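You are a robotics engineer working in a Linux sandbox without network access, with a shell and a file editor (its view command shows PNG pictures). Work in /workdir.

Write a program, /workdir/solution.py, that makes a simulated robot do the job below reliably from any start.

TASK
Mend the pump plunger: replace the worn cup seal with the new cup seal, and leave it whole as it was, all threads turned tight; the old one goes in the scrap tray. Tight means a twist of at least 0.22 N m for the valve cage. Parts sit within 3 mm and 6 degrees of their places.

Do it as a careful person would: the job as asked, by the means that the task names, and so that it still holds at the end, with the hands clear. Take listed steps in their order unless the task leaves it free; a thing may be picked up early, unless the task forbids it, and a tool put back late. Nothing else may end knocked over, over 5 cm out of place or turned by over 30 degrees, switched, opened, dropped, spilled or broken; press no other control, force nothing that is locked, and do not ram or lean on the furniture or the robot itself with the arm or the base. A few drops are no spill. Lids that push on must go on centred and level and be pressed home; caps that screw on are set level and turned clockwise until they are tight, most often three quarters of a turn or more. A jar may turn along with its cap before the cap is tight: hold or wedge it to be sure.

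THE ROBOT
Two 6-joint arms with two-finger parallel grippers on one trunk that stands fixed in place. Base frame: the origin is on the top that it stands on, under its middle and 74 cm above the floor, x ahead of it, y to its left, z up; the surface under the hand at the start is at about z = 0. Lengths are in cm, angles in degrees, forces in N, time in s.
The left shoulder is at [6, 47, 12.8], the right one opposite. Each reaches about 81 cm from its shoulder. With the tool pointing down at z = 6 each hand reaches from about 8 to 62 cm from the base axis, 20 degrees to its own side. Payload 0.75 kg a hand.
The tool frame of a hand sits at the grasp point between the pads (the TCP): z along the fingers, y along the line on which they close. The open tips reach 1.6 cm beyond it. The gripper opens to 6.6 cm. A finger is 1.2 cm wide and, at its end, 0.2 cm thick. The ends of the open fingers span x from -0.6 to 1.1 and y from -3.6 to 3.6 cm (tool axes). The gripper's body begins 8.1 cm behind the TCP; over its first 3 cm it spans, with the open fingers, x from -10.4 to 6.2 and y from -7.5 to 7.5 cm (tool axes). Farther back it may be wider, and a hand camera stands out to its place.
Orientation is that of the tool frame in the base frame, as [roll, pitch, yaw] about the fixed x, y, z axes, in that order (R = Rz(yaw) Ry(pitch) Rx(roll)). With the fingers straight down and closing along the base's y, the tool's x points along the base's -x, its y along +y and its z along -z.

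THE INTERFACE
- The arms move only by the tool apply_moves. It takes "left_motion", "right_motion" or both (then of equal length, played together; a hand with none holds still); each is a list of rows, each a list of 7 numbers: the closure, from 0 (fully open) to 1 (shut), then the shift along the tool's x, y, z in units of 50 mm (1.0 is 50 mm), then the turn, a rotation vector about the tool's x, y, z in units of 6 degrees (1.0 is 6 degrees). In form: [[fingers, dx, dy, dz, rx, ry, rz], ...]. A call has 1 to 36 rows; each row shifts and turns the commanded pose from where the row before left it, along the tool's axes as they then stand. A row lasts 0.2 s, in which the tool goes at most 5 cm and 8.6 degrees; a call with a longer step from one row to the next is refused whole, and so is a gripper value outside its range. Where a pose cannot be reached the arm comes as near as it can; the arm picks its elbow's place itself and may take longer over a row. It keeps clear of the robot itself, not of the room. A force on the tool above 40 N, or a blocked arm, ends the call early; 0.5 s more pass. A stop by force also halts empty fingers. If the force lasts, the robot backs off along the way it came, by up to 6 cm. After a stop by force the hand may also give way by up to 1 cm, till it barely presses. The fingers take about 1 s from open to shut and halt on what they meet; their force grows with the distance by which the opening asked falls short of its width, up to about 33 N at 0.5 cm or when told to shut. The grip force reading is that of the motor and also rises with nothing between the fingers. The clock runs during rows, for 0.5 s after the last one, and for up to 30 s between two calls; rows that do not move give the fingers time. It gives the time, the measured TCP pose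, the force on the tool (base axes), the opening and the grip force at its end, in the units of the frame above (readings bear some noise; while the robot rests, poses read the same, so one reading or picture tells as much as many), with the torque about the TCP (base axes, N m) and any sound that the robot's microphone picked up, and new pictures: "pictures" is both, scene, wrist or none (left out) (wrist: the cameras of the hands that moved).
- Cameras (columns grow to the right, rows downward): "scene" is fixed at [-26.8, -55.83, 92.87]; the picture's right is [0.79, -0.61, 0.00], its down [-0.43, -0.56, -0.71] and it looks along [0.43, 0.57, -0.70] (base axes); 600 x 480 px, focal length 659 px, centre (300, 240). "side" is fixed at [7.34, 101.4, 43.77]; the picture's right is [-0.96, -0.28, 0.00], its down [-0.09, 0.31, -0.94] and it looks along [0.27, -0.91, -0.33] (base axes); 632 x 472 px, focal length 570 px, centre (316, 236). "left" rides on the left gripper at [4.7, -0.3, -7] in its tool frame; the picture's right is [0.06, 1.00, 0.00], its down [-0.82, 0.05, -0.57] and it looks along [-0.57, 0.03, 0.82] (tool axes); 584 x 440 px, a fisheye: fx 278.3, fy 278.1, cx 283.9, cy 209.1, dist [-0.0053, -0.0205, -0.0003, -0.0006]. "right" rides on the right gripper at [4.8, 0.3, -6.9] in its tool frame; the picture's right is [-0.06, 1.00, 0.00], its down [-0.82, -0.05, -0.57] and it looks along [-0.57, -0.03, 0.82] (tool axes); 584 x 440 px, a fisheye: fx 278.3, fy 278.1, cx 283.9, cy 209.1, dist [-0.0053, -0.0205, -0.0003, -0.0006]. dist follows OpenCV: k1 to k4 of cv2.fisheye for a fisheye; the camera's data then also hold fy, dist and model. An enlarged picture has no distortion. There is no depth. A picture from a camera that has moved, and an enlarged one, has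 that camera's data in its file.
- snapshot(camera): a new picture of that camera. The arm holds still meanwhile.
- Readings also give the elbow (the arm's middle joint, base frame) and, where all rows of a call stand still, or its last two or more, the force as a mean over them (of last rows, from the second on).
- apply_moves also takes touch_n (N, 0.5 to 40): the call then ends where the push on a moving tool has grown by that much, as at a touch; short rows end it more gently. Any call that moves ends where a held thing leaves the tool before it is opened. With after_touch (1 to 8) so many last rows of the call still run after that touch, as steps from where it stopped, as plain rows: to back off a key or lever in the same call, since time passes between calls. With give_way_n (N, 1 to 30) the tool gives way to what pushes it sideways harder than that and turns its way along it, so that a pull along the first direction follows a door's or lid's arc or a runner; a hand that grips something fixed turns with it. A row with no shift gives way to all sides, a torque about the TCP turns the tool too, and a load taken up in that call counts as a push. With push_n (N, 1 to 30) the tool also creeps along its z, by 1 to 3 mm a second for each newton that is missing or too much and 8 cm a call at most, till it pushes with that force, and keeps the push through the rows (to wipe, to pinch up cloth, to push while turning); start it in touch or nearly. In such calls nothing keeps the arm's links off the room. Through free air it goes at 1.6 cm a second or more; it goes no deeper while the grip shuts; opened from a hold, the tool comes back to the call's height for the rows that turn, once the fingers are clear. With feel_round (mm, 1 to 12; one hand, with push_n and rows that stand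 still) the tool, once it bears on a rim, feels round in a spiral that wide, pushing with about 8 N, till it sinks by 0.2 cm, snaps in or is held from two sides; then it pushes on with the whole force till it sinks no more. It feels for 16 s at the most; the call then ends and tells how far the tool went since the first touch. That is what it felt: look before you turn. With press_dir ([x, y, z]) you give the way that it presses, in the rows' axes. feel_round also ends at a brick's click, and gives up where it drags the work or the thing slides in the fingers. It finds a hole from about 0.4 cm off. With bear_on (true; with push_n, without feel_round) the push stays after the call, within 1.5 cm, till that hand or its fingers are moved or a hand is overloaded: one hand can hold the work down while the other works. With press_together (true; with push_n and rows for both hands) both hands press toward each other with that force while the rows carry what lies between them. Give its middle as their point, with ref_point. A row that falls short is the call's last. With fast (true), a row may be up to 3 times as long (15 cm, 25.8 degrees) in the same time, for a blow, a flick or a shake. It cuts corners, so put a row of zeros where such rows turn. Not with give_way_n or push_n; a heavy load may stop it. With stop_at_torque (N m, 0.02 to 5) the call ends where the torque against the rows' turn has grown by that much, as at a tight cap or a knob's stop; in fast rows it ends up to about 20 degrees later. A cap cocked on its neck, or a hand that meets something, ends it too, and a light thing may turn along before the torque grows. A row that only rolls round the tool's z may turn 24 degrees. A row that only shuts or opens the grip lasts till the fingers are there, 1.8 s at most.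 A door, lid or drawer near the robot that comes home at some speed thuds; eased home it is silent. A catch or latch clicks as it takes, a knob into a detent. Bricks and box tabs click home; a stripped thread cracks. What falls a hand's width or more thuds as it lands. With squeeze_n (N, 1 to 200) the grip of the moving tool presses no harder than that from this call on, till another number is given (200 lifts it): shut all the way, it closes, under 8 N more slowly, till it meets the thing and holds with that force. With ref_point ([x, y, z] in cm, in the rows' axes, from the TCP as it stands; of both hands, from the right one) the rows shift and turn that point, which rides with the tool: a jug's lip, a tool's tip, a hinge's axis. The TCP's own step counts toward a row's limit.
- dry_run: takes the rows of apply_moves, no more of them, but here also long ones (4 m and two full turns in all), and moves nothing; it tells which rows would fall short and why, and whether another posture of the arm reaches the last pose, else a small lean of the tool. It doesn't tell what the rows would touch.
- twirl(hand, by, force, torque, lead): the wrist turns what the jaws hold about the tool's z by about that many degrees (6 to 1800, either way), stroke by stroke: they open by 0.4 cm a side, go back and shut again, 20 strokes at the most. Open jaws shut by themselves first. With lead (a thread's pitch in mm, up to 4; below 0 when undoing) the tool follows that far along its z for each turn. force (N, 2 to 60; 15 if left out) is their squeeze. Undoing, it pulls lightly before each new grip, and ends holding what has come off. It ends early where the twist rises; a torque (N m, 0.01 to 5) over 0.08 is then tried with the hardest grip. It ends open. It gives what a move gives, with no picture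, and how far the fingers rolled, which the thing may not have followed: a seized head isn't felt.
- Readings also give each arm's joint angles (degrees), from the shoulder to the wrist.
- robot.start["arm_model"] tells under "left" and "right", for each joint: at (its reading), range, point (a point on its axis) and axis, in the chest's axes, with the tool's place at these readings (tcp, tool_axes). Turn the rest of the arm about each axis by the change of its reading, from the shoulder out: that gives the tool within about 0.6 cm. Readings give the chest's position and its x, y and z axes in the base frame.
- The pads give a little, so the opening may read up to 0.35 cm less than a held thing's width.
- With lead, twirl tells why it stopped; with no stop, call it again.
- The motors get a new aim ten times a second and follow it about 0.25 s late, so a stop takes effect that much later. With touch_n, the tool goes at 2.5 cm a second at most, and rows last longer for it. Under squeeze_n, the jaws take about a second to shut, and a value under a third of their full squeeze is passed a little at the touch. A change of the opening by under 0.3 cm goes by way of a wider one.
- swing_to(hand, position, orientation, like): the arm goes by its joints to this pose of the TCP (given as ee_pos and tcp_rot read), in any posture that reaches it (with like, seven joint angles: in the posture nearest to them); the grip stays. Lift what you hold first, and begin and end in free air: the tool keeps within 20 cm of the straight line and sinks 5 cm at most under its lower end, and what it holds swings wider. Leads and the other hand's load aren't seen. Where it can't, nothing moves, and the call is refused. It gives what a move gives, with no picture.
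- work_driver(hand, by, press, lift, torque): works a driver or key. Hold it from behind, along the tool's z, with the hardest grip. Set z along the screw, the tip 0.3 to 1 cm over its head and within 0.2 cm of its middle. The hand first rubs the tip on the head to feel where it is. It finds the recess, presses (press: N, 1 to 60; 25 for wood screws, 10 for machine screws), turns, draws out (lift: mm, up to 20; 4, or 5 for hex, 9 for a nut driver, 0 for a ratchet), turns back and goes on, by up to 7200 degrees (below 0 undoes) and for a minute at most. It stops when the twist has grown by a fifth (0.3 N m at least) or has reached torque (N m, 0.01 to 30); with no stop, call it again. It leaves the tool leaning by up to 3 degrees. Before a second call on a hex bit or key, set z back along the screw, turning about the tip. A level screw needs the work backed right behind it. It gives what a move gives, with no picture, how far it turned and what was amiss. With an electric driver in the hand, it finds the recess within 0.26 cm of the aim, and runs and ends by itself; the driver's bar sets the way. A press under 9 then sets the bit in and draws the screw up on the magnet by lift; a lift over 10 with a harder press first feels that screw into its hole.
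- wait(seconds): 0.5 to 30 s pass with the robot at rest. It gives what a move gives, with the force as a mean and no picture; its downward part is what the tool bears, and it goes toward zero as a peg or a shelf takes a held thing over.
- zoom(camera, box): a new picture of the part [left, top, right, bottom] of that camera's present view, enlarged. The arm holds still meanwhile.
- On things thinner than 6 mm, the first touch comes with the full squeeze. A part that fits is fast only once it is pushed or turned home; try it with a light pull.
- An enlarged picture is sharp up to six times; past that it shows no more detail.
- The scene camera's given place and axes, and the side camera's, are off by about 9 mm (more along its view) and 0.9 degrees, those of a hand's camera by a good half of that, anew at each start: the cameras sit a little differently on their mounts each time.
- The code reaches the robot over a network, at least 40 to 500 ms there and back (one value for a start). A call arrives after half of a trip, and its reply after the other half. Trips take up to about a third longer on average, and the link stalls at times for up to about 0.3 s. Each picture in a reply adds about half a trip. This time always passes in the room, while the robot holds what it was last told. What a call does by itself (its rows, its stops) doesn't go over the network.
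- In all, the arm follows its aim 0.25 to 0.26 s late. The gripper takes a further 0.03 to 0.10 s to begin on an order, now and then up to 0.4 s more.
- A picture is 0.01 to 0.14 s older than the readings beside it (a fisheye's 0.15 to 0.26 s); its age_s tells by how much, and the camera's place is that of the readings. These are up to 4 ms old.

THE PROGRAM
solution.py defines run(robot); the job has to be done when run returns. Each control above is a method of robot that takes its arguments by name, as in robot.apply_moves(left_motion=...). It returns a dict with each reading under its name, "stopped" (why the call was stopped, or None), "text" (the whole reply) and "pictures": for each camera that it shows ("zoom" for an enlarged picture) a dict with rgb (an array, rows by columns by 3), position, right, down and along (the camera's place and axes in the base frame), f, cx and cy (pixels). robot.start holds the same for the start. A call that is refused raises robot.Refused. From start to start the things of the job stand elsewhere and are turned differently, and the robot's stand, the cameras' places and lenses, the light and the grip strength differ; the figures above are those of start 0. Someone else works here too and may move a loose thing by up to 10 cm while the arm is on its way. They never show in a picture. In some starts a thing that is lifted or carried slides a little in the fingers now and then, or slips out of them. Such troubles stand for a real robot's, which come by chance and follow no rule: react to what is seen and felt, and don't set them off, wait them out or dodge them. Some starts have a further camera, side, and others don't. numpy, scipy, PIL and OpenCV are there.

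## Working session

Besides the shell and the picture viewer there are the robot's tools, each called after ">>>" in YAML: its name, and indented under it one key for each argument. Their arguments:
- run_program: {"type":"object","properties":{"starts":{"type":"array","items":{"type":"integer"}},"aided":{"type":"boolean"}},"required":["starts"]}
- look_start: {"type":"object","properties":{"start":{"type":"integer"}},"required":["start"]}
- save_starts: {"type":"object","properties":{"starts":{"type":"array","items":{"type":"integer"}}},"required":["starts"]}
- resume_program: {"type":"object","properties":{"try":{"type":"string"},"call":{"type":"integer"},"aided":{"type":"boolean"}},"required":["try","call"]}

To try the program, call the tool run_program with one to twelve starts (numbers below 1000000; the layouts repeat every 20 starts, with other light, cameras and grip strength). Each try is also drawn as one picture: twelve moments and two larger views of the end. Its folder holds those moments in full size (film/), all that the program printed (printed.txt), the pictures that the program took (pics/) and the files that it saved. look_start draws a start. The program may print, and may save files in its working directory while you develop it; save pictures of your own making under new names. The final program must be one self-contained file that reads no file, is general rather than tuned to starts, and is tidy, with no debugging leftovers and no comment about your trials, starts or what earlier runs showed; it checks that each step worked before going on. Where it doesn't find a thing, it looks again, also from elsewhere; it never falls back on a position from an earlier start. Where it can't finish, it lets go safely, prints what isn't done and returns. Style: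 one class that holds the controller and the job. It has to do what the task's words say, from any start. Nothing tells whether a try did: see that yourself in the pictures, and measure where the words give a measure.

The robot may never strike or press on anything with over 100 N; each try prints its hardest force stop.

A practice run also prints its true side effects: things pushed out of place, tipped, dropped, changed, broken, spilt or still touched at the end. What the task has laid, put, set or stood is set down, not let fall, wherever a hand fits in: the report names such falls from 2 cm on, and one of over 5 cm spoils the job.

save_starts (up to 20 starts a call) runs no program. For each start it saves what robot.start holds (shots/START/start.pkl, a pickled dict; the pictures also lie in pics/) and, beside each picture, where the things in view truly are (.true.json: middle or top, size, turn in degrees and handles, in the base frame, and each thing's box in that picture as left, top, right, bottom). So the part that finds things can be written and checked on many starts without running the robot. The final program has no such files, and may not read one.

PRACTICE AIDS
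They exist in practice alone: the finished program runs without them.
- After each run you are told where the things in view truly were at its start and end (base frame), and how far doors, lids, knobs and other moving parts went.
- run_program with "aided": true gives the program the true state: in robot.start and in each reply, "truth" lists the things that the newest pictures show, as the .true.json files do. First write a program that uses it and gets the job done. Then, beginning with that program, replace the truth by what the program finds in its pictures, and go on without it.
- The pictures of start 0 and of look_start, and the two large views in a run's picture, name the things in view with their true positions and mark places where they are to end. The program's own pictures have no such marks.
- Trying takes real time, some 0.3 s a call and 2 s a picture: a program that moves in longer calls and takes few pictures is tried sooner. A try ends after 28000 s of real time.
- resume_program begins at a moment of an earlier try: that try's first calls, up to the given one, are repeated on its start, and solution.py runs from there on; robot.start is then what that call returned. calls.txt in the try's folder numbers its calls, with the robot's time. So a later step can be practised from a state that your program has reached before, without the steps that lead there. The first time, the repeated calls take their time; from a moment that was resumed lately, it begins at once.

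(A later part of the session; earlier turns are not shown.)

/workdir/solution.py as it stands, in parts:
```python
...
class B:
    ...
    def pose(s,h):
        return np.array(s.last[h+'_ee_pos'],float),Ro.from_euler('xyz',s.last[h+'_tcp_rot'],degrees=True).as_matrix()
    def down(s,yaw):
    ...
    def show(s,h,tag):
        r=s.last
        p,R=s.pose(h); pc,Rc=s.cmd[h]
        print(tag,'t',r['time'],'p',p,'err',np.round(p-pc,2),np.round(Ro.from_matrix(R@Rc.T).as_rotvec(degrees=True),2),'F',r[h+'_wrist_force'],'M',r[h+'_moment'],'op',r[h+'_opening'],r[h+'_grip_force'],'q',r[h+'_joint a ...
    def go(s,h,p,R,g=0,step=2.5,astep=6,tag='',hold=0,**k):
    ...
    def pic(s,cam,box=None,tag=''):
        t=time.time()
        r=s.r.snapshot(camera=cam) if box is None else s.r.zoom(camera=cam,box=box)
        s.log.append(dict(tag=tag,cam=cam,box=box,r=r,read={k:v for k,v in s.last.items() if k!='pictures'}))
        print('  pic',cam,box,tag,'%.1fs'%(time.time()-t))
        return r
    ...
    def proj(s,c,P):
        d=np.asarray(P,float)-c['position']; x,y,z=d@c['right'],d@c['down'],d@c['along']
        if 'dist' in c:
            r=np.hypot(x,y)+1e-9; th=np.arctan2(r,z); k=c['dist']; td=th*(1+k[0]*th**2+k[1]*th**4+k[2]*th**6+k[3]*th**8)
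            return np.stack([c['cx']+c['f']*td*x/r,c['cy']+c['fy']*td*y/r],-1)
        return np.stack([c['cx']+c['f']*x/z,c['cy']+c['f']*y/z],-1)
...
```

View /tmp/m.png

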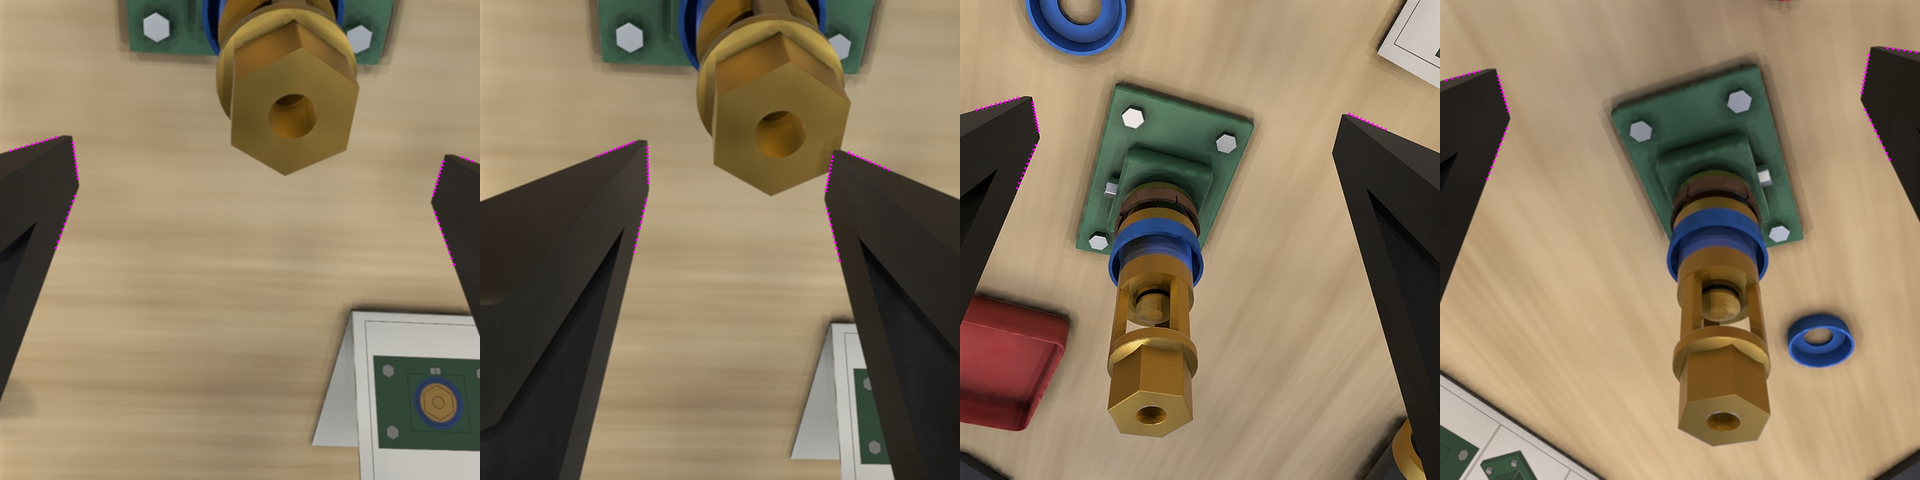

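```bash
mkdir -p /workdir/src; cd /workdir; cat > src/a_head.py <<'E'
"""Replaces the worn cup seal of the pump plunger."""
import cv2
import numpy as np
from scipy.ndimage import gaussian_filter1d
from scipy.spatial.transform import Rotation


class PlungerRepair:
    HANDS = ("left", "right")
    JOINTS = [0, 1, 3, 4, 5, 6]
    TIP = 1.6
    PAD = 0.3
    SPAN = 6.6
    HEX = 1.7
    CAGE_TOP = 16.3
    ARM_SPREAD = np.r_[np.radians([2, 1.5, 1.5, 4, 3, 3, .015, .015]), [.8] * 3, np.radians([.4] * 3), [.15] * 3]
    PLATE_SPREAD = np.array([5, 5, .15, .3])

    def __init__(self, robot):
        self.robot = robot
        self.state = robot.start
        self.arms = {h: self.build_arm(h) for h in self.HANDS}
        self.aim = {h: self.read(h) for h in self.HANDS}
        self.grip = {h: 0.0 for h in self.HANDS}
        self.error = {h: np.zeros(17) for h in self.HANDS}
        self.mount = {h: np.linalg.inv(self.read(h)) @ self.camera_pose(robot.start["pictures"][h]) for h in self.HANDS}
        self.sightings = []
        self.plate = None

    # ---- geometry ----

    @staticmethod
    def turn(vector):
        return cv2.Rodrigues(np.asarray(vector, float))[0]

    @staticmethod
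    def turn_vector(matrix):
        return Rotation.from_matrix(matrix).as_rotvec()

    @staticmethod
    def pose(position=(0, 0, 0), axes=np.eye(3)):
        pose = np.eye(4)
        pose[:3, :3], pose[:3, 3] = axes, position
        return pose

    @staticmethod
    def carry(pose, points):
        return np.asarray(points) @ pose[:3, :3].T + pose[:3, 3]

    def nudged(self, pose, shift=(0, 0, 0), turn=(0, 0, 0)):
        """The pose shifted, and turned about its own origin, in base axes."""
        return self.pose(pose[:3, 3] + shift, self.turn(turn) @ pose[:3, :3])

    def gap(self, goal, pose):
        """The shift and turn, in base axes, that take pose to goal."""
        return np.r_[goal[:3, 3] - pose[:3, 3], self.turn_vector(goal[:3, :3] @ pose[:3, :3].T)]

    # ---- arm model ----

    def build_arm(self, hand):
        model = self.robot.start["arm_model"][hand]
        chest = self.pose(self.robot.start["chest position"], np.transpose(self.robot.start["chest axes"]))
        axes = np.array(model["axis"])[self.JOINTS] @ chest[:3, :3].T
        tool = Rotation.from_matrix(np.transpose(model["tool_axes"])).as_matrix()
        return {"at": np.radians(model["at"])[self.JOINTS],
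                "range": np.radians(model["range"])[self.JOINTS],
                "points": self.carry(chest, np.array(model["point"])[self.JOINTS]),
                "axes": axes / np.linalg.norm(axes, axis=1)[:, None],
                "tool": chest @ self.pose(model["tcp"], tool)}

    def forward(self, hand, angles):
        """The tool's pose at these joint angles, and its Jacobian."""
        arm, chain, axes, points = self.arms[hand], np.eye(4), [], []
        for axis, point, angle in zip(arm["axes"], arm["points"], angles - arm["at"]):
            axes.append(chain[:3, :3] @ axis)
            points.append(self.carry(chain, point))
            turn = self.turn(axis * angle)
            chain = chain @ self.pose(point - turn @ point, turn)
        tool = chain @ arm["tool"]
        return tool, np.vstack([np.cross(axes, tool[:3, 3] - points).T, np.transpose(axes)])

    def inverse(self, hand, pose):
        """The joint angles, elbow up, that bring the tool to or near this pose."""
        angles = self.arms[hand]["at"].copy()
        weight = np.repeat([1, 20], 3)
        for _ in range(40):
            tool, jacobian = self.forward(hand, angles)
            jacobian = jacobian * weight[:, None]
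            miss = self.gap(pose, tool) * weight
            if np.abs(miss).max() < 1e-3:
                break
            if abs(miss[3:] @ tool[:3, 2]) > 10:
                angles[5] += miss[3:] @ jacobian[3:, 5] / 400
                continue
            step = np.linalg.solve(jacobian.T @ jacobian + .05 * np.eye(6), jacobian.T @ miss)
            angles += step * min(1, .4 / np.abs(step).max())
            angles[2] = max(angles[2], np.radians(13))
        angles[5] = (angles[5] + np.pi) % (2 * np.pi) - np.pi
        return angles

    def joint_errors(self, hand, angles):
        """How the offsets and the sag under the arm's weight show in each joint (6 x 8)."""
        levers = self.forward(hand, angles)[1][2]
        sag = np.zeros((6, 2))
        sag[1, 0], sag[2, 1] = levers[1] + 45, levers[2] + 29
        return np.hstack([np.eye(6), sag])

    def read(self, hand):
        axes = Rotation.from_euler("xyz", self.state[hand + "_tcp_rot"], degrees=True).as_matrix()
        return self.pose(self.state[hand + "_ee_pos"], axes)

    def corrected(self, hand, pose, sign=1):
        """The true pose for a read one, or with sign -1 the read pose for a true one."""
        angles = self.inverse(hand, pose)
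        offset = self.joint_errors(hand, angles) @ self.error[hand][:8]
        return self.forward(hand, angles + sign * offset)[0] @ np.linalg.inv(self.forward(hand, angles)[0]) @ pose

    def tool(self, hand):
        return self.corrected(hand, self.read(hand))

    def true_mount(self, hand):
        return self.nudged(self.mount[hand], self.error[hand][8:11], self.error[hand][11:14])

    def shoulder(self, hand):
        return self.arms[hand]["points"][1]

    def outward(self, hand, position):
        """The level direction from the shoulder to a position."""
        way = np.r_[np.asarray(position)[:2] - self.shoulder(hand)[:2], 0]
        return way / np.linalg.norm(way)

    def downward(self, hand, position, twist=0.0):
        """The tool pointing down, its camera toward the shoulder, then turned anticlockwise by twist degrees."""
        x = self.turn([0, 0, np.radians(twist)]) @ -self.outward(hand, position)
        return self.pose(position, np.column_stack([x, np.cross([0, 0, -1], x), [0, 0, -1]]))

    def calibrate(self):
        """Fits both arms' errors and the base plate's pose to all sightings of the plate and the fingertips."""
        spread = np.r_[self.ARM_SPREAD, self.ARM_SPREAD, self.PLATE_SPREAD]
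        for _ in range(4):
            values = np.r_[self.error["left"], self.error["right"], 0, 0, self.plate[2, 3], 0]
            normal, slope = np.diag(spread ** -2.0), values / spread ** 2
            for hand, angles, seen, weight in self.sightings:
                mount, error = self.true_mount(hand), self.error[hand]
                rows = np.zeros((6, len(spread)))
                own = rows[:, 17 * self.HANDS.index(hand):][:, :17]
                tool = expected = np.eye(4)
                if angles is not None:
                    errors = self.joint_errors(hand, angles)
                    tool, jacobian = self.forward(hand, angles + errors @ error[:8])
                    expected = self.nudged(self.plate, -error[14:])
                found = tool @ mount @ seen
                if angles is not None:
                    jacobian[:3] += np.cross(jacobian[3:].T, found[:3, 3] - tool[:3, 3]).T
                    own[:, :8], own[:3, 14:] = jacobian @ errors, np.eye(3)
                    rows[[0, 1, 2, 5], [34, 35, 36, 37]] = -1
                own[:3, 8:11] = own[3:, 11:14] = tool[:3, :3]
                own[:3, 11:14] = np.cross(tool[:3, :3].T, found[:3, 3] - (tool @ mount)[:3, 3]).T
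                miss = self.gap(found, expected)
                trust = weight / (1 + miss @ weight @ miss / 400) ** .5
                normal += rows.T @ trust @ rows
                slope += rows.T @ trust @ miss
            step = -np.linalg.solve(normal, slope)
            self.error = {"left": self.error["left"] + step[:17], "right": self.error["right"] + step[17:34]}
            self.plate = self.nudged(self.plate, step[34:37], [0, 0, step[37]])
            if np.abs(step / spread).max() < .02:
                break

E
python3 - <<'E'
s=open('/workdir/src/a_head.py').read()
s=s.replace('''        return self.forward(hand, angles + sign * offset)[0] @ np.linalg.inv(self.forward(hand, angles)[0]) @ pose
''','''        change = self.forward(hand, angles + sign * offset)[0] @ np.linalg.inv(self.forward(hand, angles)[0])
        return self.nudged(change @ pose, sign * self.error[hand][14:])
''')
open('/workdir/src/a_head.py','w').write(s)
E
cat > src/b_move.py <<'E'
    # ---- motion ----

    def row(self, hand, aim):
        """The row that takes the commanded pose to aim."""
        step = np.linalg.inv(self.aim[hand]) @ aim
        self.aim[hand] = aim
        return [float(v) for v in (self.grip[hand], *step[:3, 3] / 5, *np.degrees(self.turn_vector(step[:3, :3])) / 6)]

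    def send(self, hand, aims, **options):
        """Plays commanded poses, one a row; False if the robot stopped early."""
        for first in range(0, len(aims), 36):
            rows = [self.row(hand, aim) for aim in aims[first:first + 36]]
            self.state = self.robot.apply_moves(**{hand + "_motion": rows}, **options)
            if self.state["stopped"]:
                self.aim[hand] = self.read(hand)
                return False
        return True

    def line(self, hand, start, end, pace):
        """Commanded poses on a straight line, pace cm a row, the wrist turning within its range."""
        first, last = self.inverse(hand, start), self.inverse(hand, end)
        def axes(part):
            return self.forward(hand, first + (last - first) * part)[0][:3, :3]
        swing = sum(np.linalg.norm(self.turn_vector(axes(k / 4).T @ axes((k + 1) / 4))) for k in range(4))
        count = int(max(np.linalg.norm(end[:3, 3] - start[:3, 3]) / pace, np.degrees(swing) / 8)) + 1
        rest = np.array([self.turn_vector(start[:3, :3] @ axes(0).T), self.turn_vector(end[:3, :3] @ axes(1).T)])
        return [self.pose(start[:3, 3] * (1 - part) + end[:3, 3] * part, self.turn([1 - part, part] @ rest) @ axes(part))
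                for part in np.arange(1, count + 1) / count]

    def go(self, hand, *goals, pace=3.0):
        """Moves through true poses, to within a centimetre or so."""
        aims = [self.aim[hand]]
        for goal in goals:
            aims += self.line(hand, aims[-1], self.corrected(hand, goal, -1), pace)
        return self.send(hand, aims[1:])

    def step(self, hand, goal, pace=.6, gain=1.0, **options):
        """Moves the commanded pose by what the tool lacks to a true pose nearby."""
        lack = self.gap(self.corrected(hand, goal, -1), self.read(hand)) * gain
        end = self.nudged(self.aim[hand], lack[:3], lack[3:])
        return self.send(hand, self.line(hand, self.aim[hand], end, pace), **options)

    def settle(self, hand, goal, across=.07, along=.12, tries=8):
        """Works the tool through the joints' friction to a true pose."""
        for _ in range(tries):
            lack = self.gap(goal, self.tool(hand))
            if np.hypot(*lack[:2]) < across and abs(lack[2]) < along and np.degrees(np.linalg.norm(lack[3:])) < .8:
                return True
            self.step(hand, goal)
        return False

    def roll(self, hand, degrees, rise=0.0, pace=23.0, **options):
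        """Turns the tool about its own axis, anticlockwise as seen from behind it."""
        count = int(abs(degrees) / pace) + 1
        start = self.aim[hand]
        return self.send(hand, [start @ self.pose([0, 0, -rise * part], self.turn([0, 0, -np.radians(degrees) * part]))
                                for part in np.arange(1, count + 1) / count], **options)

    def set_fingers(self, hand, opening, **options):
        self.grip[hand] = float(np.clip(1 - opening / self.SPAN, 0, 1))
        return self.send(hand, [self.aim[hand]] * 2, **options)

E
cat > src/c_see.py <<'E'
    # ---- cameras ----

    def camera_pose(self, picture):
        axes = np.column_stack([picture["right"], picture["down"], picture["along"]])
        return self.pose(picture["position"], Rotation.from_matrix(axes).as_matrix())

    def view(self, camera, picture):
        """A picture with the true pose of its camera."""
        view = dict(picture, pose=self.camera_pose(picture), image=picture["rgb"].astype(np.float32))
        if camera in self.HANDS:
            view["read"] = view["pose"] @ np.linalg.inv(self.mount[camera])
            view["tool"] = self.corrected(camera, view["read"])
            view["pose"] = view["tool"] @ self.true_mount(camera)
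            view["opening"] = self.state[camera + "_opening"]
        return view

    def look(self, camera):
        return self.view(camera, self.robot.snapshot(camera=camera)["pictures"][camera])

    def look_at(self, hand, points, margin=12):
        """An enlarged picture of these points from a hand's camera."""
        lens = dict(self.robot.start["pictures"][hand], pose=self.tool(hand) @ self.true_mount(hand))
        pixels, size = self.project(lens, np.asarray(points)), np.array(lens["rgb"].shape[1::-1])
        low = np.clip(pixels.min(0) - margin, 0, size - 60)
        high = np.clip(pixels.max(0) + margin, low + 60, size)
        return self.view(hand, self.robot.zoom(camera=hand, box=[int(v) for v in (*low, *high)])["pictures"]["zoom"])

    @staticmethod
    def project(view, points):
        local = (points - view["pose"][:3, 3]) @ view["pose"][:3, :3]
        if view.get("model") == "fisheye":
            radius = np.hypot(local[..., 0], local[..., 1]) + 1e-9
            angle = np.minimum(np.arctan2(radius, local[..., 2]), 1.4)
            scale = angle * np.polyval([*view["dist"][::-1], 1], angle ** 2) / radius
        else:
            scale = 1 / np.maximum(local[..., 2], 1e-3)
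        return local[..., :2] * scale[..., None] * [view["f"], view.get("fy", view["f"])] + [view["cx"] - .5, view["cy"] - .5]

    @staticmethod
    def sample(image, pixels):
        pixels = np.clip(pixels, -9, 9999).astype(np.float32)
        return cv2.remap(image, pixels[..., 0], pixels[..., 1], cv2.INTER_LINEAR, borderMode=cv2.BORDER_REPLICATE)

    @staticmethod
    def framed(view, pixels, margin=3):
        return ((pixels > margin) & (pixels < np.array(view["rgb"].shape[1::-1]) - 1 - margin)).all(-1)

    @staticmethod
    def coloured(image, colour):
        red, green, blue = np.moveaxis(image.astype(np.float32), -1, 0)
        total = red + green + blue + 20
        if colour == "green":
            return np.minimum(green - red, green - .95 * blue) > .035 * total
        if colour == "blue":
            return np.minimum(blue - 1.5 * red, blue - green) > .06 * total
        return (red - 1.9 * green > .02 * total) & (blue > .6 * green)

    # ---- outlines: rows of point, direction along the edge, and the colour that fades across it ----

    @staticmethod
    def polygon(corners, count, colour=(0, 0, 0), closed=True):
        corners = np.asarray(corners, float)
        sides = (np.roll(corners, -1, 0) - corners)[:len(corners) - (not closed)]
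        parts = np.arange(1, count + 1) / (count + 1)
        points = (corners[:len(sides), None] + sides[:, None] * parts[:, None]).reshape(-1, 3)
        return np.hstack([points, np.repeat(sides, count, 0), np.tile(colour, (len(points), 1))])

    @staticmethod
    def circle(radius, height, count):
        angles = np.arange(count) * 2 * np.pi / count
        return np.column_stack([radius * np.cos(angles), radius * np.sin(angles), np.full(count, height)])

    @staticmethod
    def hidden(points, eye, cylinders):
        """Which points lie behind upright cylinders (radius, foot, top) about the origin."""
        ray, result = eye - points, np.zeros(len(points), bool)
        nearest = -(points[:, :2] * ray[:, :2]).sum(1) / (ray[:, :2] ** 2).sum(1)
        for radius, foot, top in cylinders:
            enter, leave = np.sort(np.clip((np.array([[foot], [top]]) - points[:, 2]) / (ray[:, 2] + 1e-9), 0, 1), 0)
            passing = points[:, :2] + np.clip(nearest, enter, leave)[:, None] * ray[:, :2]
            result |= (np.linalg.norm(passing, axis=1) < radius) & (leave > enter)
        return result

    def behind_fingers(self, view, points):
        """Which points the fingers hide from their own camera."""
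        into_tool = np.linalg.inv(view["tool"])
        eye, points = self.carry(into_tool, view["pose"][:3, 3]), self.carry(into_tool, points)
        back = np.arange(-.1, 7, .1)
        part = (self.TIP - back - eye[2]) / np.maximum(points[:, 2:] - eye[2], .1)
        x, y = eye[0] + part * (points[:, :1] - eye[0]), eye[1] + part * (points[:, 1:2] - eye[1])
        depth = np.abs(y) - view["opening"] / 2
        return ((part < 1) & (depth > -.08) & (depth < .25 + .48 * back)
                & (x > -.25 - .33 * back) & (x < .98 + .2 * back)).any(1)

    def finger_outline(self, opening):
        edges = []
        for side in (1, -1):
            front, back = np.array([.86, opening / 2, self.TIP]), np.array([-.14, opening / 2, self.TIP])
            outer = front + [0, .134, 0]
            for line in ((outer + [.25, .6, -1.3], outer), (front, back), (back, back + [-.52, .133, -1.6])):
                edges.append(self.polygon((np.array(line) * [1, side, 1])[::side], 10, (-1, 0, 0), closed=False))
        return np.vstack(edges)

    def plate_outline(self):
        edges = [self.polygon(np.array([[1, 1, 1], [-1, 1, 1], [-1, -1, 1], [1, -1, 1]]) * [4.484, 6.488, .66], 30, (-.92, 1, 0))]
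        for x in (-3, 3):
            for y in (-5, 5):
                edges.append(self.polygon(self.circle(.707, 1.31, 6) + [x, y, 0], 2, (1, 0, 0)))
        return np.vstack(edges)

    def edge_normals(self, view, pose, edges):
        pixels = self.project(view, self.carry(pose, edges[:, :3]))
        along = self.project(view, self.carry(pose, edges[:, :3] + 1e-3 * edges[:, 3:6])) - pixels
        return pixels, along[:, ::-1] * [-1, 1] / (np.linalg.norm(along, axis=1)[:, None] + 1e-12)

    def find_edges(self, image, pixels, normals, colours, reach):
        """For each pixel the offset along its normal to the best edge within reach, and that edge's strength."""
        offsets = np.arange(-reach - 3, reach + 3.1, .5)
        profile = self.sample(image, pixels[:, None] + normals[:, None] * offsets[:, None])
        fading = -2 * gaussian_filter1d(profile, 1.8, axis=1, order=1)
        strength = np.where(colours.any(1)[:, None], (fading * colours[:, None]).sum(2), np.linalg.norm(fading, axis=2))
        before, middle, after = strength[:, 5:-7], strength[:, 6:-6], strength[:, 7:-5]
        peaks = np.where((middle >= before) & (middle >= after), middle, 0)
        best = np.arange(len(pixels)), (peaks / (1 + (offsets[6:-6] / reach) ** 2)).argmax(1)
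        fine = (before[best] - after[best]) / (4 * (before[best] - 2 * middle[best] + after[best]) - 1e-9)
        return offsets[6:-6][best[1]] + np.clip(fine, -.5, .5), peaks[best]

    def fit(self, view, outline, pose, stiffness, reaches):
        """Fits a thing's pose so that its outline (a function of the pose) lies on the picture's edges.

        Gives the pose, its information matrix and the share of the outline that was found."""
        guess, information, share = pose, np.zeros((6, 6)), 0.0
        for reach in reaches:
            edges = outline(pose)
            edges = edges[self.framed(view, self.project(view, self.carry(pose, edges[:, :3])))]
            if len(edges) < 12:
                return pose, information, 0.0
            pixels, normals = self.edge_normals(view, pose, edges)
            offsets, strength = self.find_edges(view["image"], pixels, normals, edges[:, 6:], reach)
            found = strength > 2
            if found.sum() < 12:
                return pose, information, 0.0
            edges, normals = edges[found], normals[found]
            targets = (pixels[found] * normals).sum(1) + offsets[found]
            for floor in (reach / 2, reach / 4, .5, .5):
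                points = self.carry(pose, edges[:, :3])
                across = (self.project(view, points + np.eye(4, 3)[:, None] * 1e-3) * normals).sum(2)
                miss, slope = across[3] - targets, (across[:3] - across[3]).T * 1e3
                rows = np.hstack([slope, np.cross(points - pose[:3, 3], slope)])
                weight = 1 / (max(floor, 1.5 * np.median(np.abs(miss))) ** 2 + miss ** 2)
                information = rows.T @ (rows * weight[:, None])
                step = np.linalg.solve(information + stiffness, stiffness @ self.gap(guess, pose) - rows.T @ (weight * miss))
                pose = self.nudged(pose, step[:3], step[3:])
            share = (np.abs(miss) < 1.3).sum() / len(found)
        return pose, information, share

    @staticmethod
    def stiffness(cm, degrees):
        return np.diag(np.r_[np.broadcast_to(cm, 3), np.radians(np.broadcast_to(degrees, 3))] ** -2.0)

    def record(self, hand, view, angles, pose, information):
        spread = 4 * np.linalg.inv(information + self.stiffness(10, 30)) + np.linalg.inv(self.stiffness(.025, .06))
        self.sightings.append((hand, angles, np.linalg.inv(view["pose"]) @ pose, np.linalg.inv(spread)))
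        self.calibrate()

    def sight_fingers(self, hand):
        """Finds the fingertips in their own camera, which tells where that camera sits."""
        edges = self.finger_outline(self.state[hand + "_opening"])
        view = dict(self.look_at(hand, self.carry(self.tool(hand), edges[:, :3]), 45), pose=self.true_mount(hand))
        fits = [self.fit(view, lambda _: edges, self.pose([x, y, 0]), self.stiffness(1, .4), (50, 25, 12, 6, 3))
                for x in (-.8, 0, .8) for y in (-.8, 0, .8)]
        pose, information, share = max(fits, key=lambda fit: fit[2])
        if share > .6:
            self.record(hand, view, None, pose, information)
        return share > .6

    def sight_plate(self, hand, view=None, rough=False):
        """Finds the base plate in a hand's camera and refines the calibration by it."""
        edges = self.plate_outline()
        stack = [(2.7, 3.2, 8.3), (2.0, 8.3, 16.3)]
        if view is None:
            view = self.look_at(hand, self.carry(self.plate, np.vstack([edges[:, :3], self.circle(2, self.CAGE_TOP, 8)])), 35 if rough else 12)

        def outline(pose):
            eye = self.carry(np.linalg.inv(pose), view["pose"][:3, 3])
            return edges[~self.hidden(edges[:, :3], eye, stack) & ~self.behind_fingers(view, self.carry(pose, edges[:, :3]))]

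        pose = self.plate
        if rough:
            green = cv2.morphologyEx(self.coloured(view["rgb"], "green").astype(np.uint8), cv2.MORPH_OPEN, np.ones((3, 3)))
            count, labels, stats, middles = cv2.connectedComponentsWithStats(green)
            if count < 2:
                return False
            blob = 1 + stats[1:, cv2.CC_STAT_AREA].argmax()
            hull = cv2.convexHull(cv2.findNonZero((labels == blob).astype(np.uint8)))
            filled = cv2.fillConvexPoly(np.zeros_like(view["image"]), hull, (0, 50, 0))
            seen = np.argwhere(filled[..., 1]).mean(0)[::-1]
            shift = (seen - self.project(view, pose[:3, 3])) / view["f"] * ((pose - view["pose"])[:3, 3] @ view["pose"][:3, 2])
            pose = self.nudged(pose, view["pose"][:3, :2] @ shift)
            pose = self.fit(dict(view, image=filled), outline, pose, self.stiffness(2, 4), (40, 25, 12))[0]
        pose, information, share = self.fit(view, outline, pose, self.stiffness(1, 2), (12, 6, 3, 3))
        if share > .6:
            self.record(hand, view, self.inverse(hand, view["read"]), pose, information)
        return share > .6

E
cat > src/dev.py <<'E'

import pickle, time, sys, traceback
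np.set_printoptions(precision=2, suppress=True, linewidth=220)


class Spy:
    def __init__(s, robot, dev):
        s.r = robot; s.d = dev; s.start = robot.start; s.Refused = robot.Refused; s.n = 0; s.truth = robot.start.get('truth')
    def __getattr__(s, name):
        f = getattr(s.r, name)
        def call(**k):
            r = f(**k); s.n += 1
            if r.get('truth'): s.truth = r['truth']
            s.d.calls.append((s.n, name, k, {a: b for a, b in r.items() if a != 'pictures'}, dict(s.d.aim)))
            if name in ('apply_moves', 'twirl', 'swing_to'):
                h = k.get('hand') or ('left' if 'left_motion' in k else 'right')
                old = s.d.state; s.d.state = r; T = s.d.tool(h); e = s.d.gap(s.d.aim[h], s.d.read(h)); s.d.state = old
                s.d.log('   .', name[:5], h[0], 'n%d' % len(k.get(h + '_motion', [])), 't', r['time'], 'p', T[:3, 3], 'tilt', np.degrees(T[:2, 2]), 'lag', e[:3], np.degrees(e[3:]).round(1), 'F', r[h + '_wrist_force'], 'M', r[h + '_moment'], 'op', r[h + '_opening'], r[h + '_grip_force'], 'j6', r[h + '_joint angles'][6], r['stopped'] or '',
                        [l for l in r['text'].split('\n') if not l.startswith(('left', 'right', 'time', 'chest'))] or '')
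            return r
        return call


class Dev(PlungerRepair):
    def __init__(s, robot):
        s.out = open('log.txt', 'w'); s.calls = []; s.views = []; s.spy = Spy(robot, s); s.lastfit = None
        super().__init__(s.spy)
    def log(s, *a):
        print('#%d' % s.spy.n, *a, file=s.out, flush=True)
    def view(s, camera, picture):
        v = super().view(camera, picture); v['n'] = s.spy.n; v['camera'] = camera
        s.views.append(dict({k: x for k, x in v.items() if k != 'image'}, plate=s.plate, truth=s.spy.truth, by=[f.name for f in traceback.extract_stack()[-7:-1]]))
        return v
    def fit(s, view, outline, pose, *a, **k):
        r = super().fit(view, outline, pose, *a, **k); s.lastfit = (view, outline, pose, r); return r
    def record(s, hand, view, angles, pose, information):
        g = s.gap(pose, s.plate if angles is not None else np.eye(4))
        super().record(hand, view, angles, pose, information)
        e = s.error[hand]
        s.log('SIGHT', 'plate' if angles is not None else 'fingers', hand, 'innov', g[:3], np.degrees(g[3:]), 'share %.2f' % s.lastfit[3][2], '| q', np.degrees(e[:6]), 'cam', e[8:11], np.degrees(e[11:14]), 'sh', e[14:], 'plate', s.plate[:3, 3])
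    def thing(s, name):
        return [t for t in s.spy.truth if t['name'] == name]
    def tell(s, *names):
        for n in names:
            for t in s.thing(n): s.log('TRUTH', n, t.get('centre'), 'yaw', t['yaw'], 'tilt', t.get('tilt'), t.get('foot_top_z'))
    def watch(s, p, r=9, cams=('scene', 'side')):
        for c in cams:
            if c in s.spy.start['pictures']:
                v = PlungerRepair.view(s, c, s.spy.start['pictures'][c]); u = s.project(v, np.array(p, float)); k = r * v['f'] / np.linalg.norm(p - v['pose'][:3, 3])
                try: s.spy.zoom(camera=c, box=[int(max(0, x)) for x in (*(u - k), *(u + k))])
                except Exception as e: s.log(e)
    def save(s):
        pickle.dump(dict(calls=s.calls, views=s.views, start=s.spy.start, error=s.error, plate=s.plate, sightings=s.sightings), open('log.pkl', 'wb'))


def run(robot):
    d = Dev(robot)
    try:
        experiment(d)
    except Exception:
        d.log(traceback.format_exc()); print(traceback.format_exc()[-500:])
    finally:
        d.save()
E
cat > src/exp1.py <<'E'

def setup(s):
    S = np.array(s.thing('valve cage')[0]['centre']); S[2] = 0
    s.plate = s.pose(S + [1, -1, 0])
    h = min(s.HANDS, key=lambda h: np.linalg.norm(S - s.shoulder(h)))
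    for k in s.HANDS:
        if k != h: s.go(k, s.downward(k, [24, np.sign(s.shoulder(k)[1]) * 36, 33]))
    u = s.outward(h, S)
    s.go(h, s.downward(h, S - 10 * u + [0, 0, 30]))
    s.sight_fingers(h); s.sight_plate(h, rough=True)
    s.go(h, s.downward(h, S - 2 * u + [0, 0, 22])); s.sight_plate(h, rough=True)
    s.roll(h, 110); s.sight_plate(h, rough=True)
    s.set_fingers(h, 3.5); s.sight_fingers(h); s.grip[h] = 0
    s.roll(h, -220); s.sight_plate(h, rough=True)
    s.roll(h, 110)
    return h

def experiment(s):
    h = setup(s); S = s.plate[:3, 3]; rng = np.random.default_rng(0)
    u = s.outward(h, S); v = np.cross([0, 0, 1], u)
    for k in range(6):
        g = s.downward(h, S - 1.5 * u + [0, 0, 20.5] + rng.uniform(-1, 1, 3) * [1.5, 1.5, .7]); out = []
        for i in range(8):
            s.step(h, g); e = s.gap(s.tool(h), g); out.append('%4.1f %4.1f %4.1f' % (e[:3] @ u * 10, e[:3] @ v * 10, e[2] * 10))
        s.log('SETTLE', ' | '.join(out))
    yaw = np.degrees(np.arctan2(s.plate[1, 0], s.plate[0, 0]) - np.arctan2(-u[1], -u[0]))
    tw = (yaw + 30) % 60 - 30
    g = s.downward(h, S + [0, 0, 19], tw); s.go(h, g); s.settle(h, g); s.sight_plate(h)
    S = s.plate[:3, 3]
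    s.set_fingers(h, 4.6)
    s.settle(h, s.downward(h, S + [0, 0, 16.4], tw)); s.sight_plate(h)
    s.set_fingers(h, 0); s.sight_plate(h); s.tell('valve cage'); s.watch(S + [0, 0, 14])
    for i in range(8):
        s.state = s.robot.twirl(hand=h, by=-360, force=30, lead=-2); s.aim[h] = s.read(h)
        s.look_at(h, s.carry(s.plate, np.vstack([s.circle(3, 18, 8), s.circle(7, 0, 8)]))); s.tell('valve cage')
        if s.state[h + '_grip_force'] > 5: break
    s.watch(S + [0, 0, 14])
E
cat > tools/build.sh <<'E'
#!/bin/sh
cd /workdir; cat src/[a-h]_*.py src/dev.py "$@" > solution.py; python3 -m py_compile solution.py
E
chmod +x tools/build.sh; tools/build.sh src/exp1.py; python3 - <<'E'
import sys,pickle,time; sys.path.insert(0,'/workdir')
from solution import *
class R: start=pickle.load(open('/workdir/shots/3/start.pkl','rb'))
s=PlungerRepair(R)
for h in s.HANDS:
    print(np.degrees(s.inverse(h,s.read(h))),R.start[h+'_joint angles'])
    for p,t in(([25,0,20],100),([10,0,2],-170),([20,20,2],170),([40,0,20],0)):
        T=s.downward(h,p,t); t0=time.time(); q=s.inverse(h,T); print(np.degrees(q),s.gap(T,s.forward(h,q)[0]),time.time()-t0)
E
```

```text
[ 49.04  -0.19  73.67   0.07 107.11  49.02] [49.0, -0.2, 0.0, 73.7, 0.0, 107.1, 49.0]
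[67.97 32.46 47.83  0.04 99.7  99.95] [ 0. -0.  0.  0.  0. -0.] 0.0013239383697509766
[  85.12   30.67   86.29   -0.02   63.   -170.04] [ 0. -0.  0.  0.  0.  0.] 0.0013778209686279297
[ 62.58   4.52 128.     0.    47.43 169.94] [ 0. -0. -0.  0.  0.  0.] 0.0013549327850341797
[ 54.11 126.14  13.    -0.01 559.91  -0.05] [ 14.56 -20.13  33.75  -2.25  -1.63   0.  ] 0.006943464279174805
[ -0.02 -19.11  90.74   0.11 108.92  -0.24] [0.0, -19.1, 0.0, 90.8, 0.1, 108.9, -0.2]
[  67.99   32.42   47.89   -0.04   99.68 -100.05] [ 0.  0.  0. -0.  0.  0.] 0.0016896724700927734
[ 85.12  30.64  86.32   0.01  63.   169.94] [ 0.  0.  0. -0.  0.  0.] 0.0018303394317626953
[  78.19  105.75   13.      0.    504.59 -170.08] [ 7.11 33.99 19.82  1.42 -0.3  -0.  ] 0.006875276565551758
[ 54.11 100.51  13.    -0.01 530.55  -0.06] [12.58 17.39 25.66  1.47 -1.06 -0.  ] 0.0069468021392822266
```

>>> run_program:
  starts: [0,13]
  aided: true

```text
start 0: the program ran to its end; ended at 166 s after 91 calls; force stops 0; side effects: none; picture: runs/005_start0/film.png
truly, at the start (base frame, cm): cup seal middle [21.4, 27.6, 0.7], turned 76.0 degrees; seal spacer middle [30.5, 5.0, 5.5], turned -90.0 degrees; cup seal middle [30.5, 5.0, 7.5], turned -90.0 degrees; pressure ring middle [30.5, 5.0, 8.2], turned -90.0 degrees; valve cage middle [30.5, 5.0, 12.7], turned -90.0 degrees; worn cup seal middle [30.5, 5.0, 4.5], turned -90.0 degrees; scrap top [19.2, -11.8, 0.4], turned -83.0 degrees
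truly, at the end (base frame, cm): cup seal middle [21.4, 27.6, 0.7], turned 76.0 degrees; seal spacer middle [30.5, 5.0, 5.5], turned -90.0 degrees; cup seal middle [30.5, 5.0, 7.5], turned -90.0 degrees; pressure ring middle [30.5, 5.0, 8.2], turned -90.0 degrees; valve cage middle [30.5, 5.0, 12.8], turned 85.0 degrees; worn cup seal middle [30.5, 5.0, 4.5], turned -90.0 degrees; scrap top [19.2, -11.8, 0.4], turned -83.0 degrees; scrap tray middle [19.2, -11.8, 1.4], turned -83.0 degrees

start 13: the program ran to its end; ended at 203 s after 84 calls; force stops 0; side effects: pp cage is still touched; picture: runs/005_start13/film.png
truly, at the start (base frame, cm): cup seal middle [10.0, 17.3, 0.7], turned 78.0 degrees; seal spacer middle [30.5, -5.0, 5.5], turned -90.0 degrees; cup seal middle [30.5, -5.0, 7.5], turned -90.0 degrees; pressure ring middle [30.5, -5.0, 8.2], turned -90.0 degrees; valve cage middle [30.5, -5.0, 12.7], turned -90.0 degrees; worn cup seal middle [30.5, -5.0, 4.5], turned -90.0 degrees; scrap top [42.8, -13.4, 0.4], turned -120.0 degrees; scrap tray middle [42.8, -13.4, 1.4], turned -120.0 degrees; pump plunger leaflet middle [59.9, 29.8, 13.3], turned -92.0 degrees
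truly, at the end (base frame, cm): cup seal middle [10.0, 17.3, 0.7], turned 78.0 degrees; seal spacer middle [30.5, -5.0, 5.5], turned -90.0 degrees; cup seal middle [30.5, -5.0, 7.5], turned -90.0 degrees; pressure ring middle [30.5, -5.0, 8.2], turned -90.0 degrees; valve cage middle [30.5, -5.0, 12.8], turned 63.0 degrees; worn cup seal middle [30.5, -5.0, 4.5], turned -90.0 degrees; scrap top [42.8, -13.4, 0.4], turned -120.0 degrees; scrap tray middle [42.8, -13.4, 1.4], turned -120.0 degrees; pump plunger leaflet middle [59.9, 29.8, 13.3], turned -92.0 degrees
```

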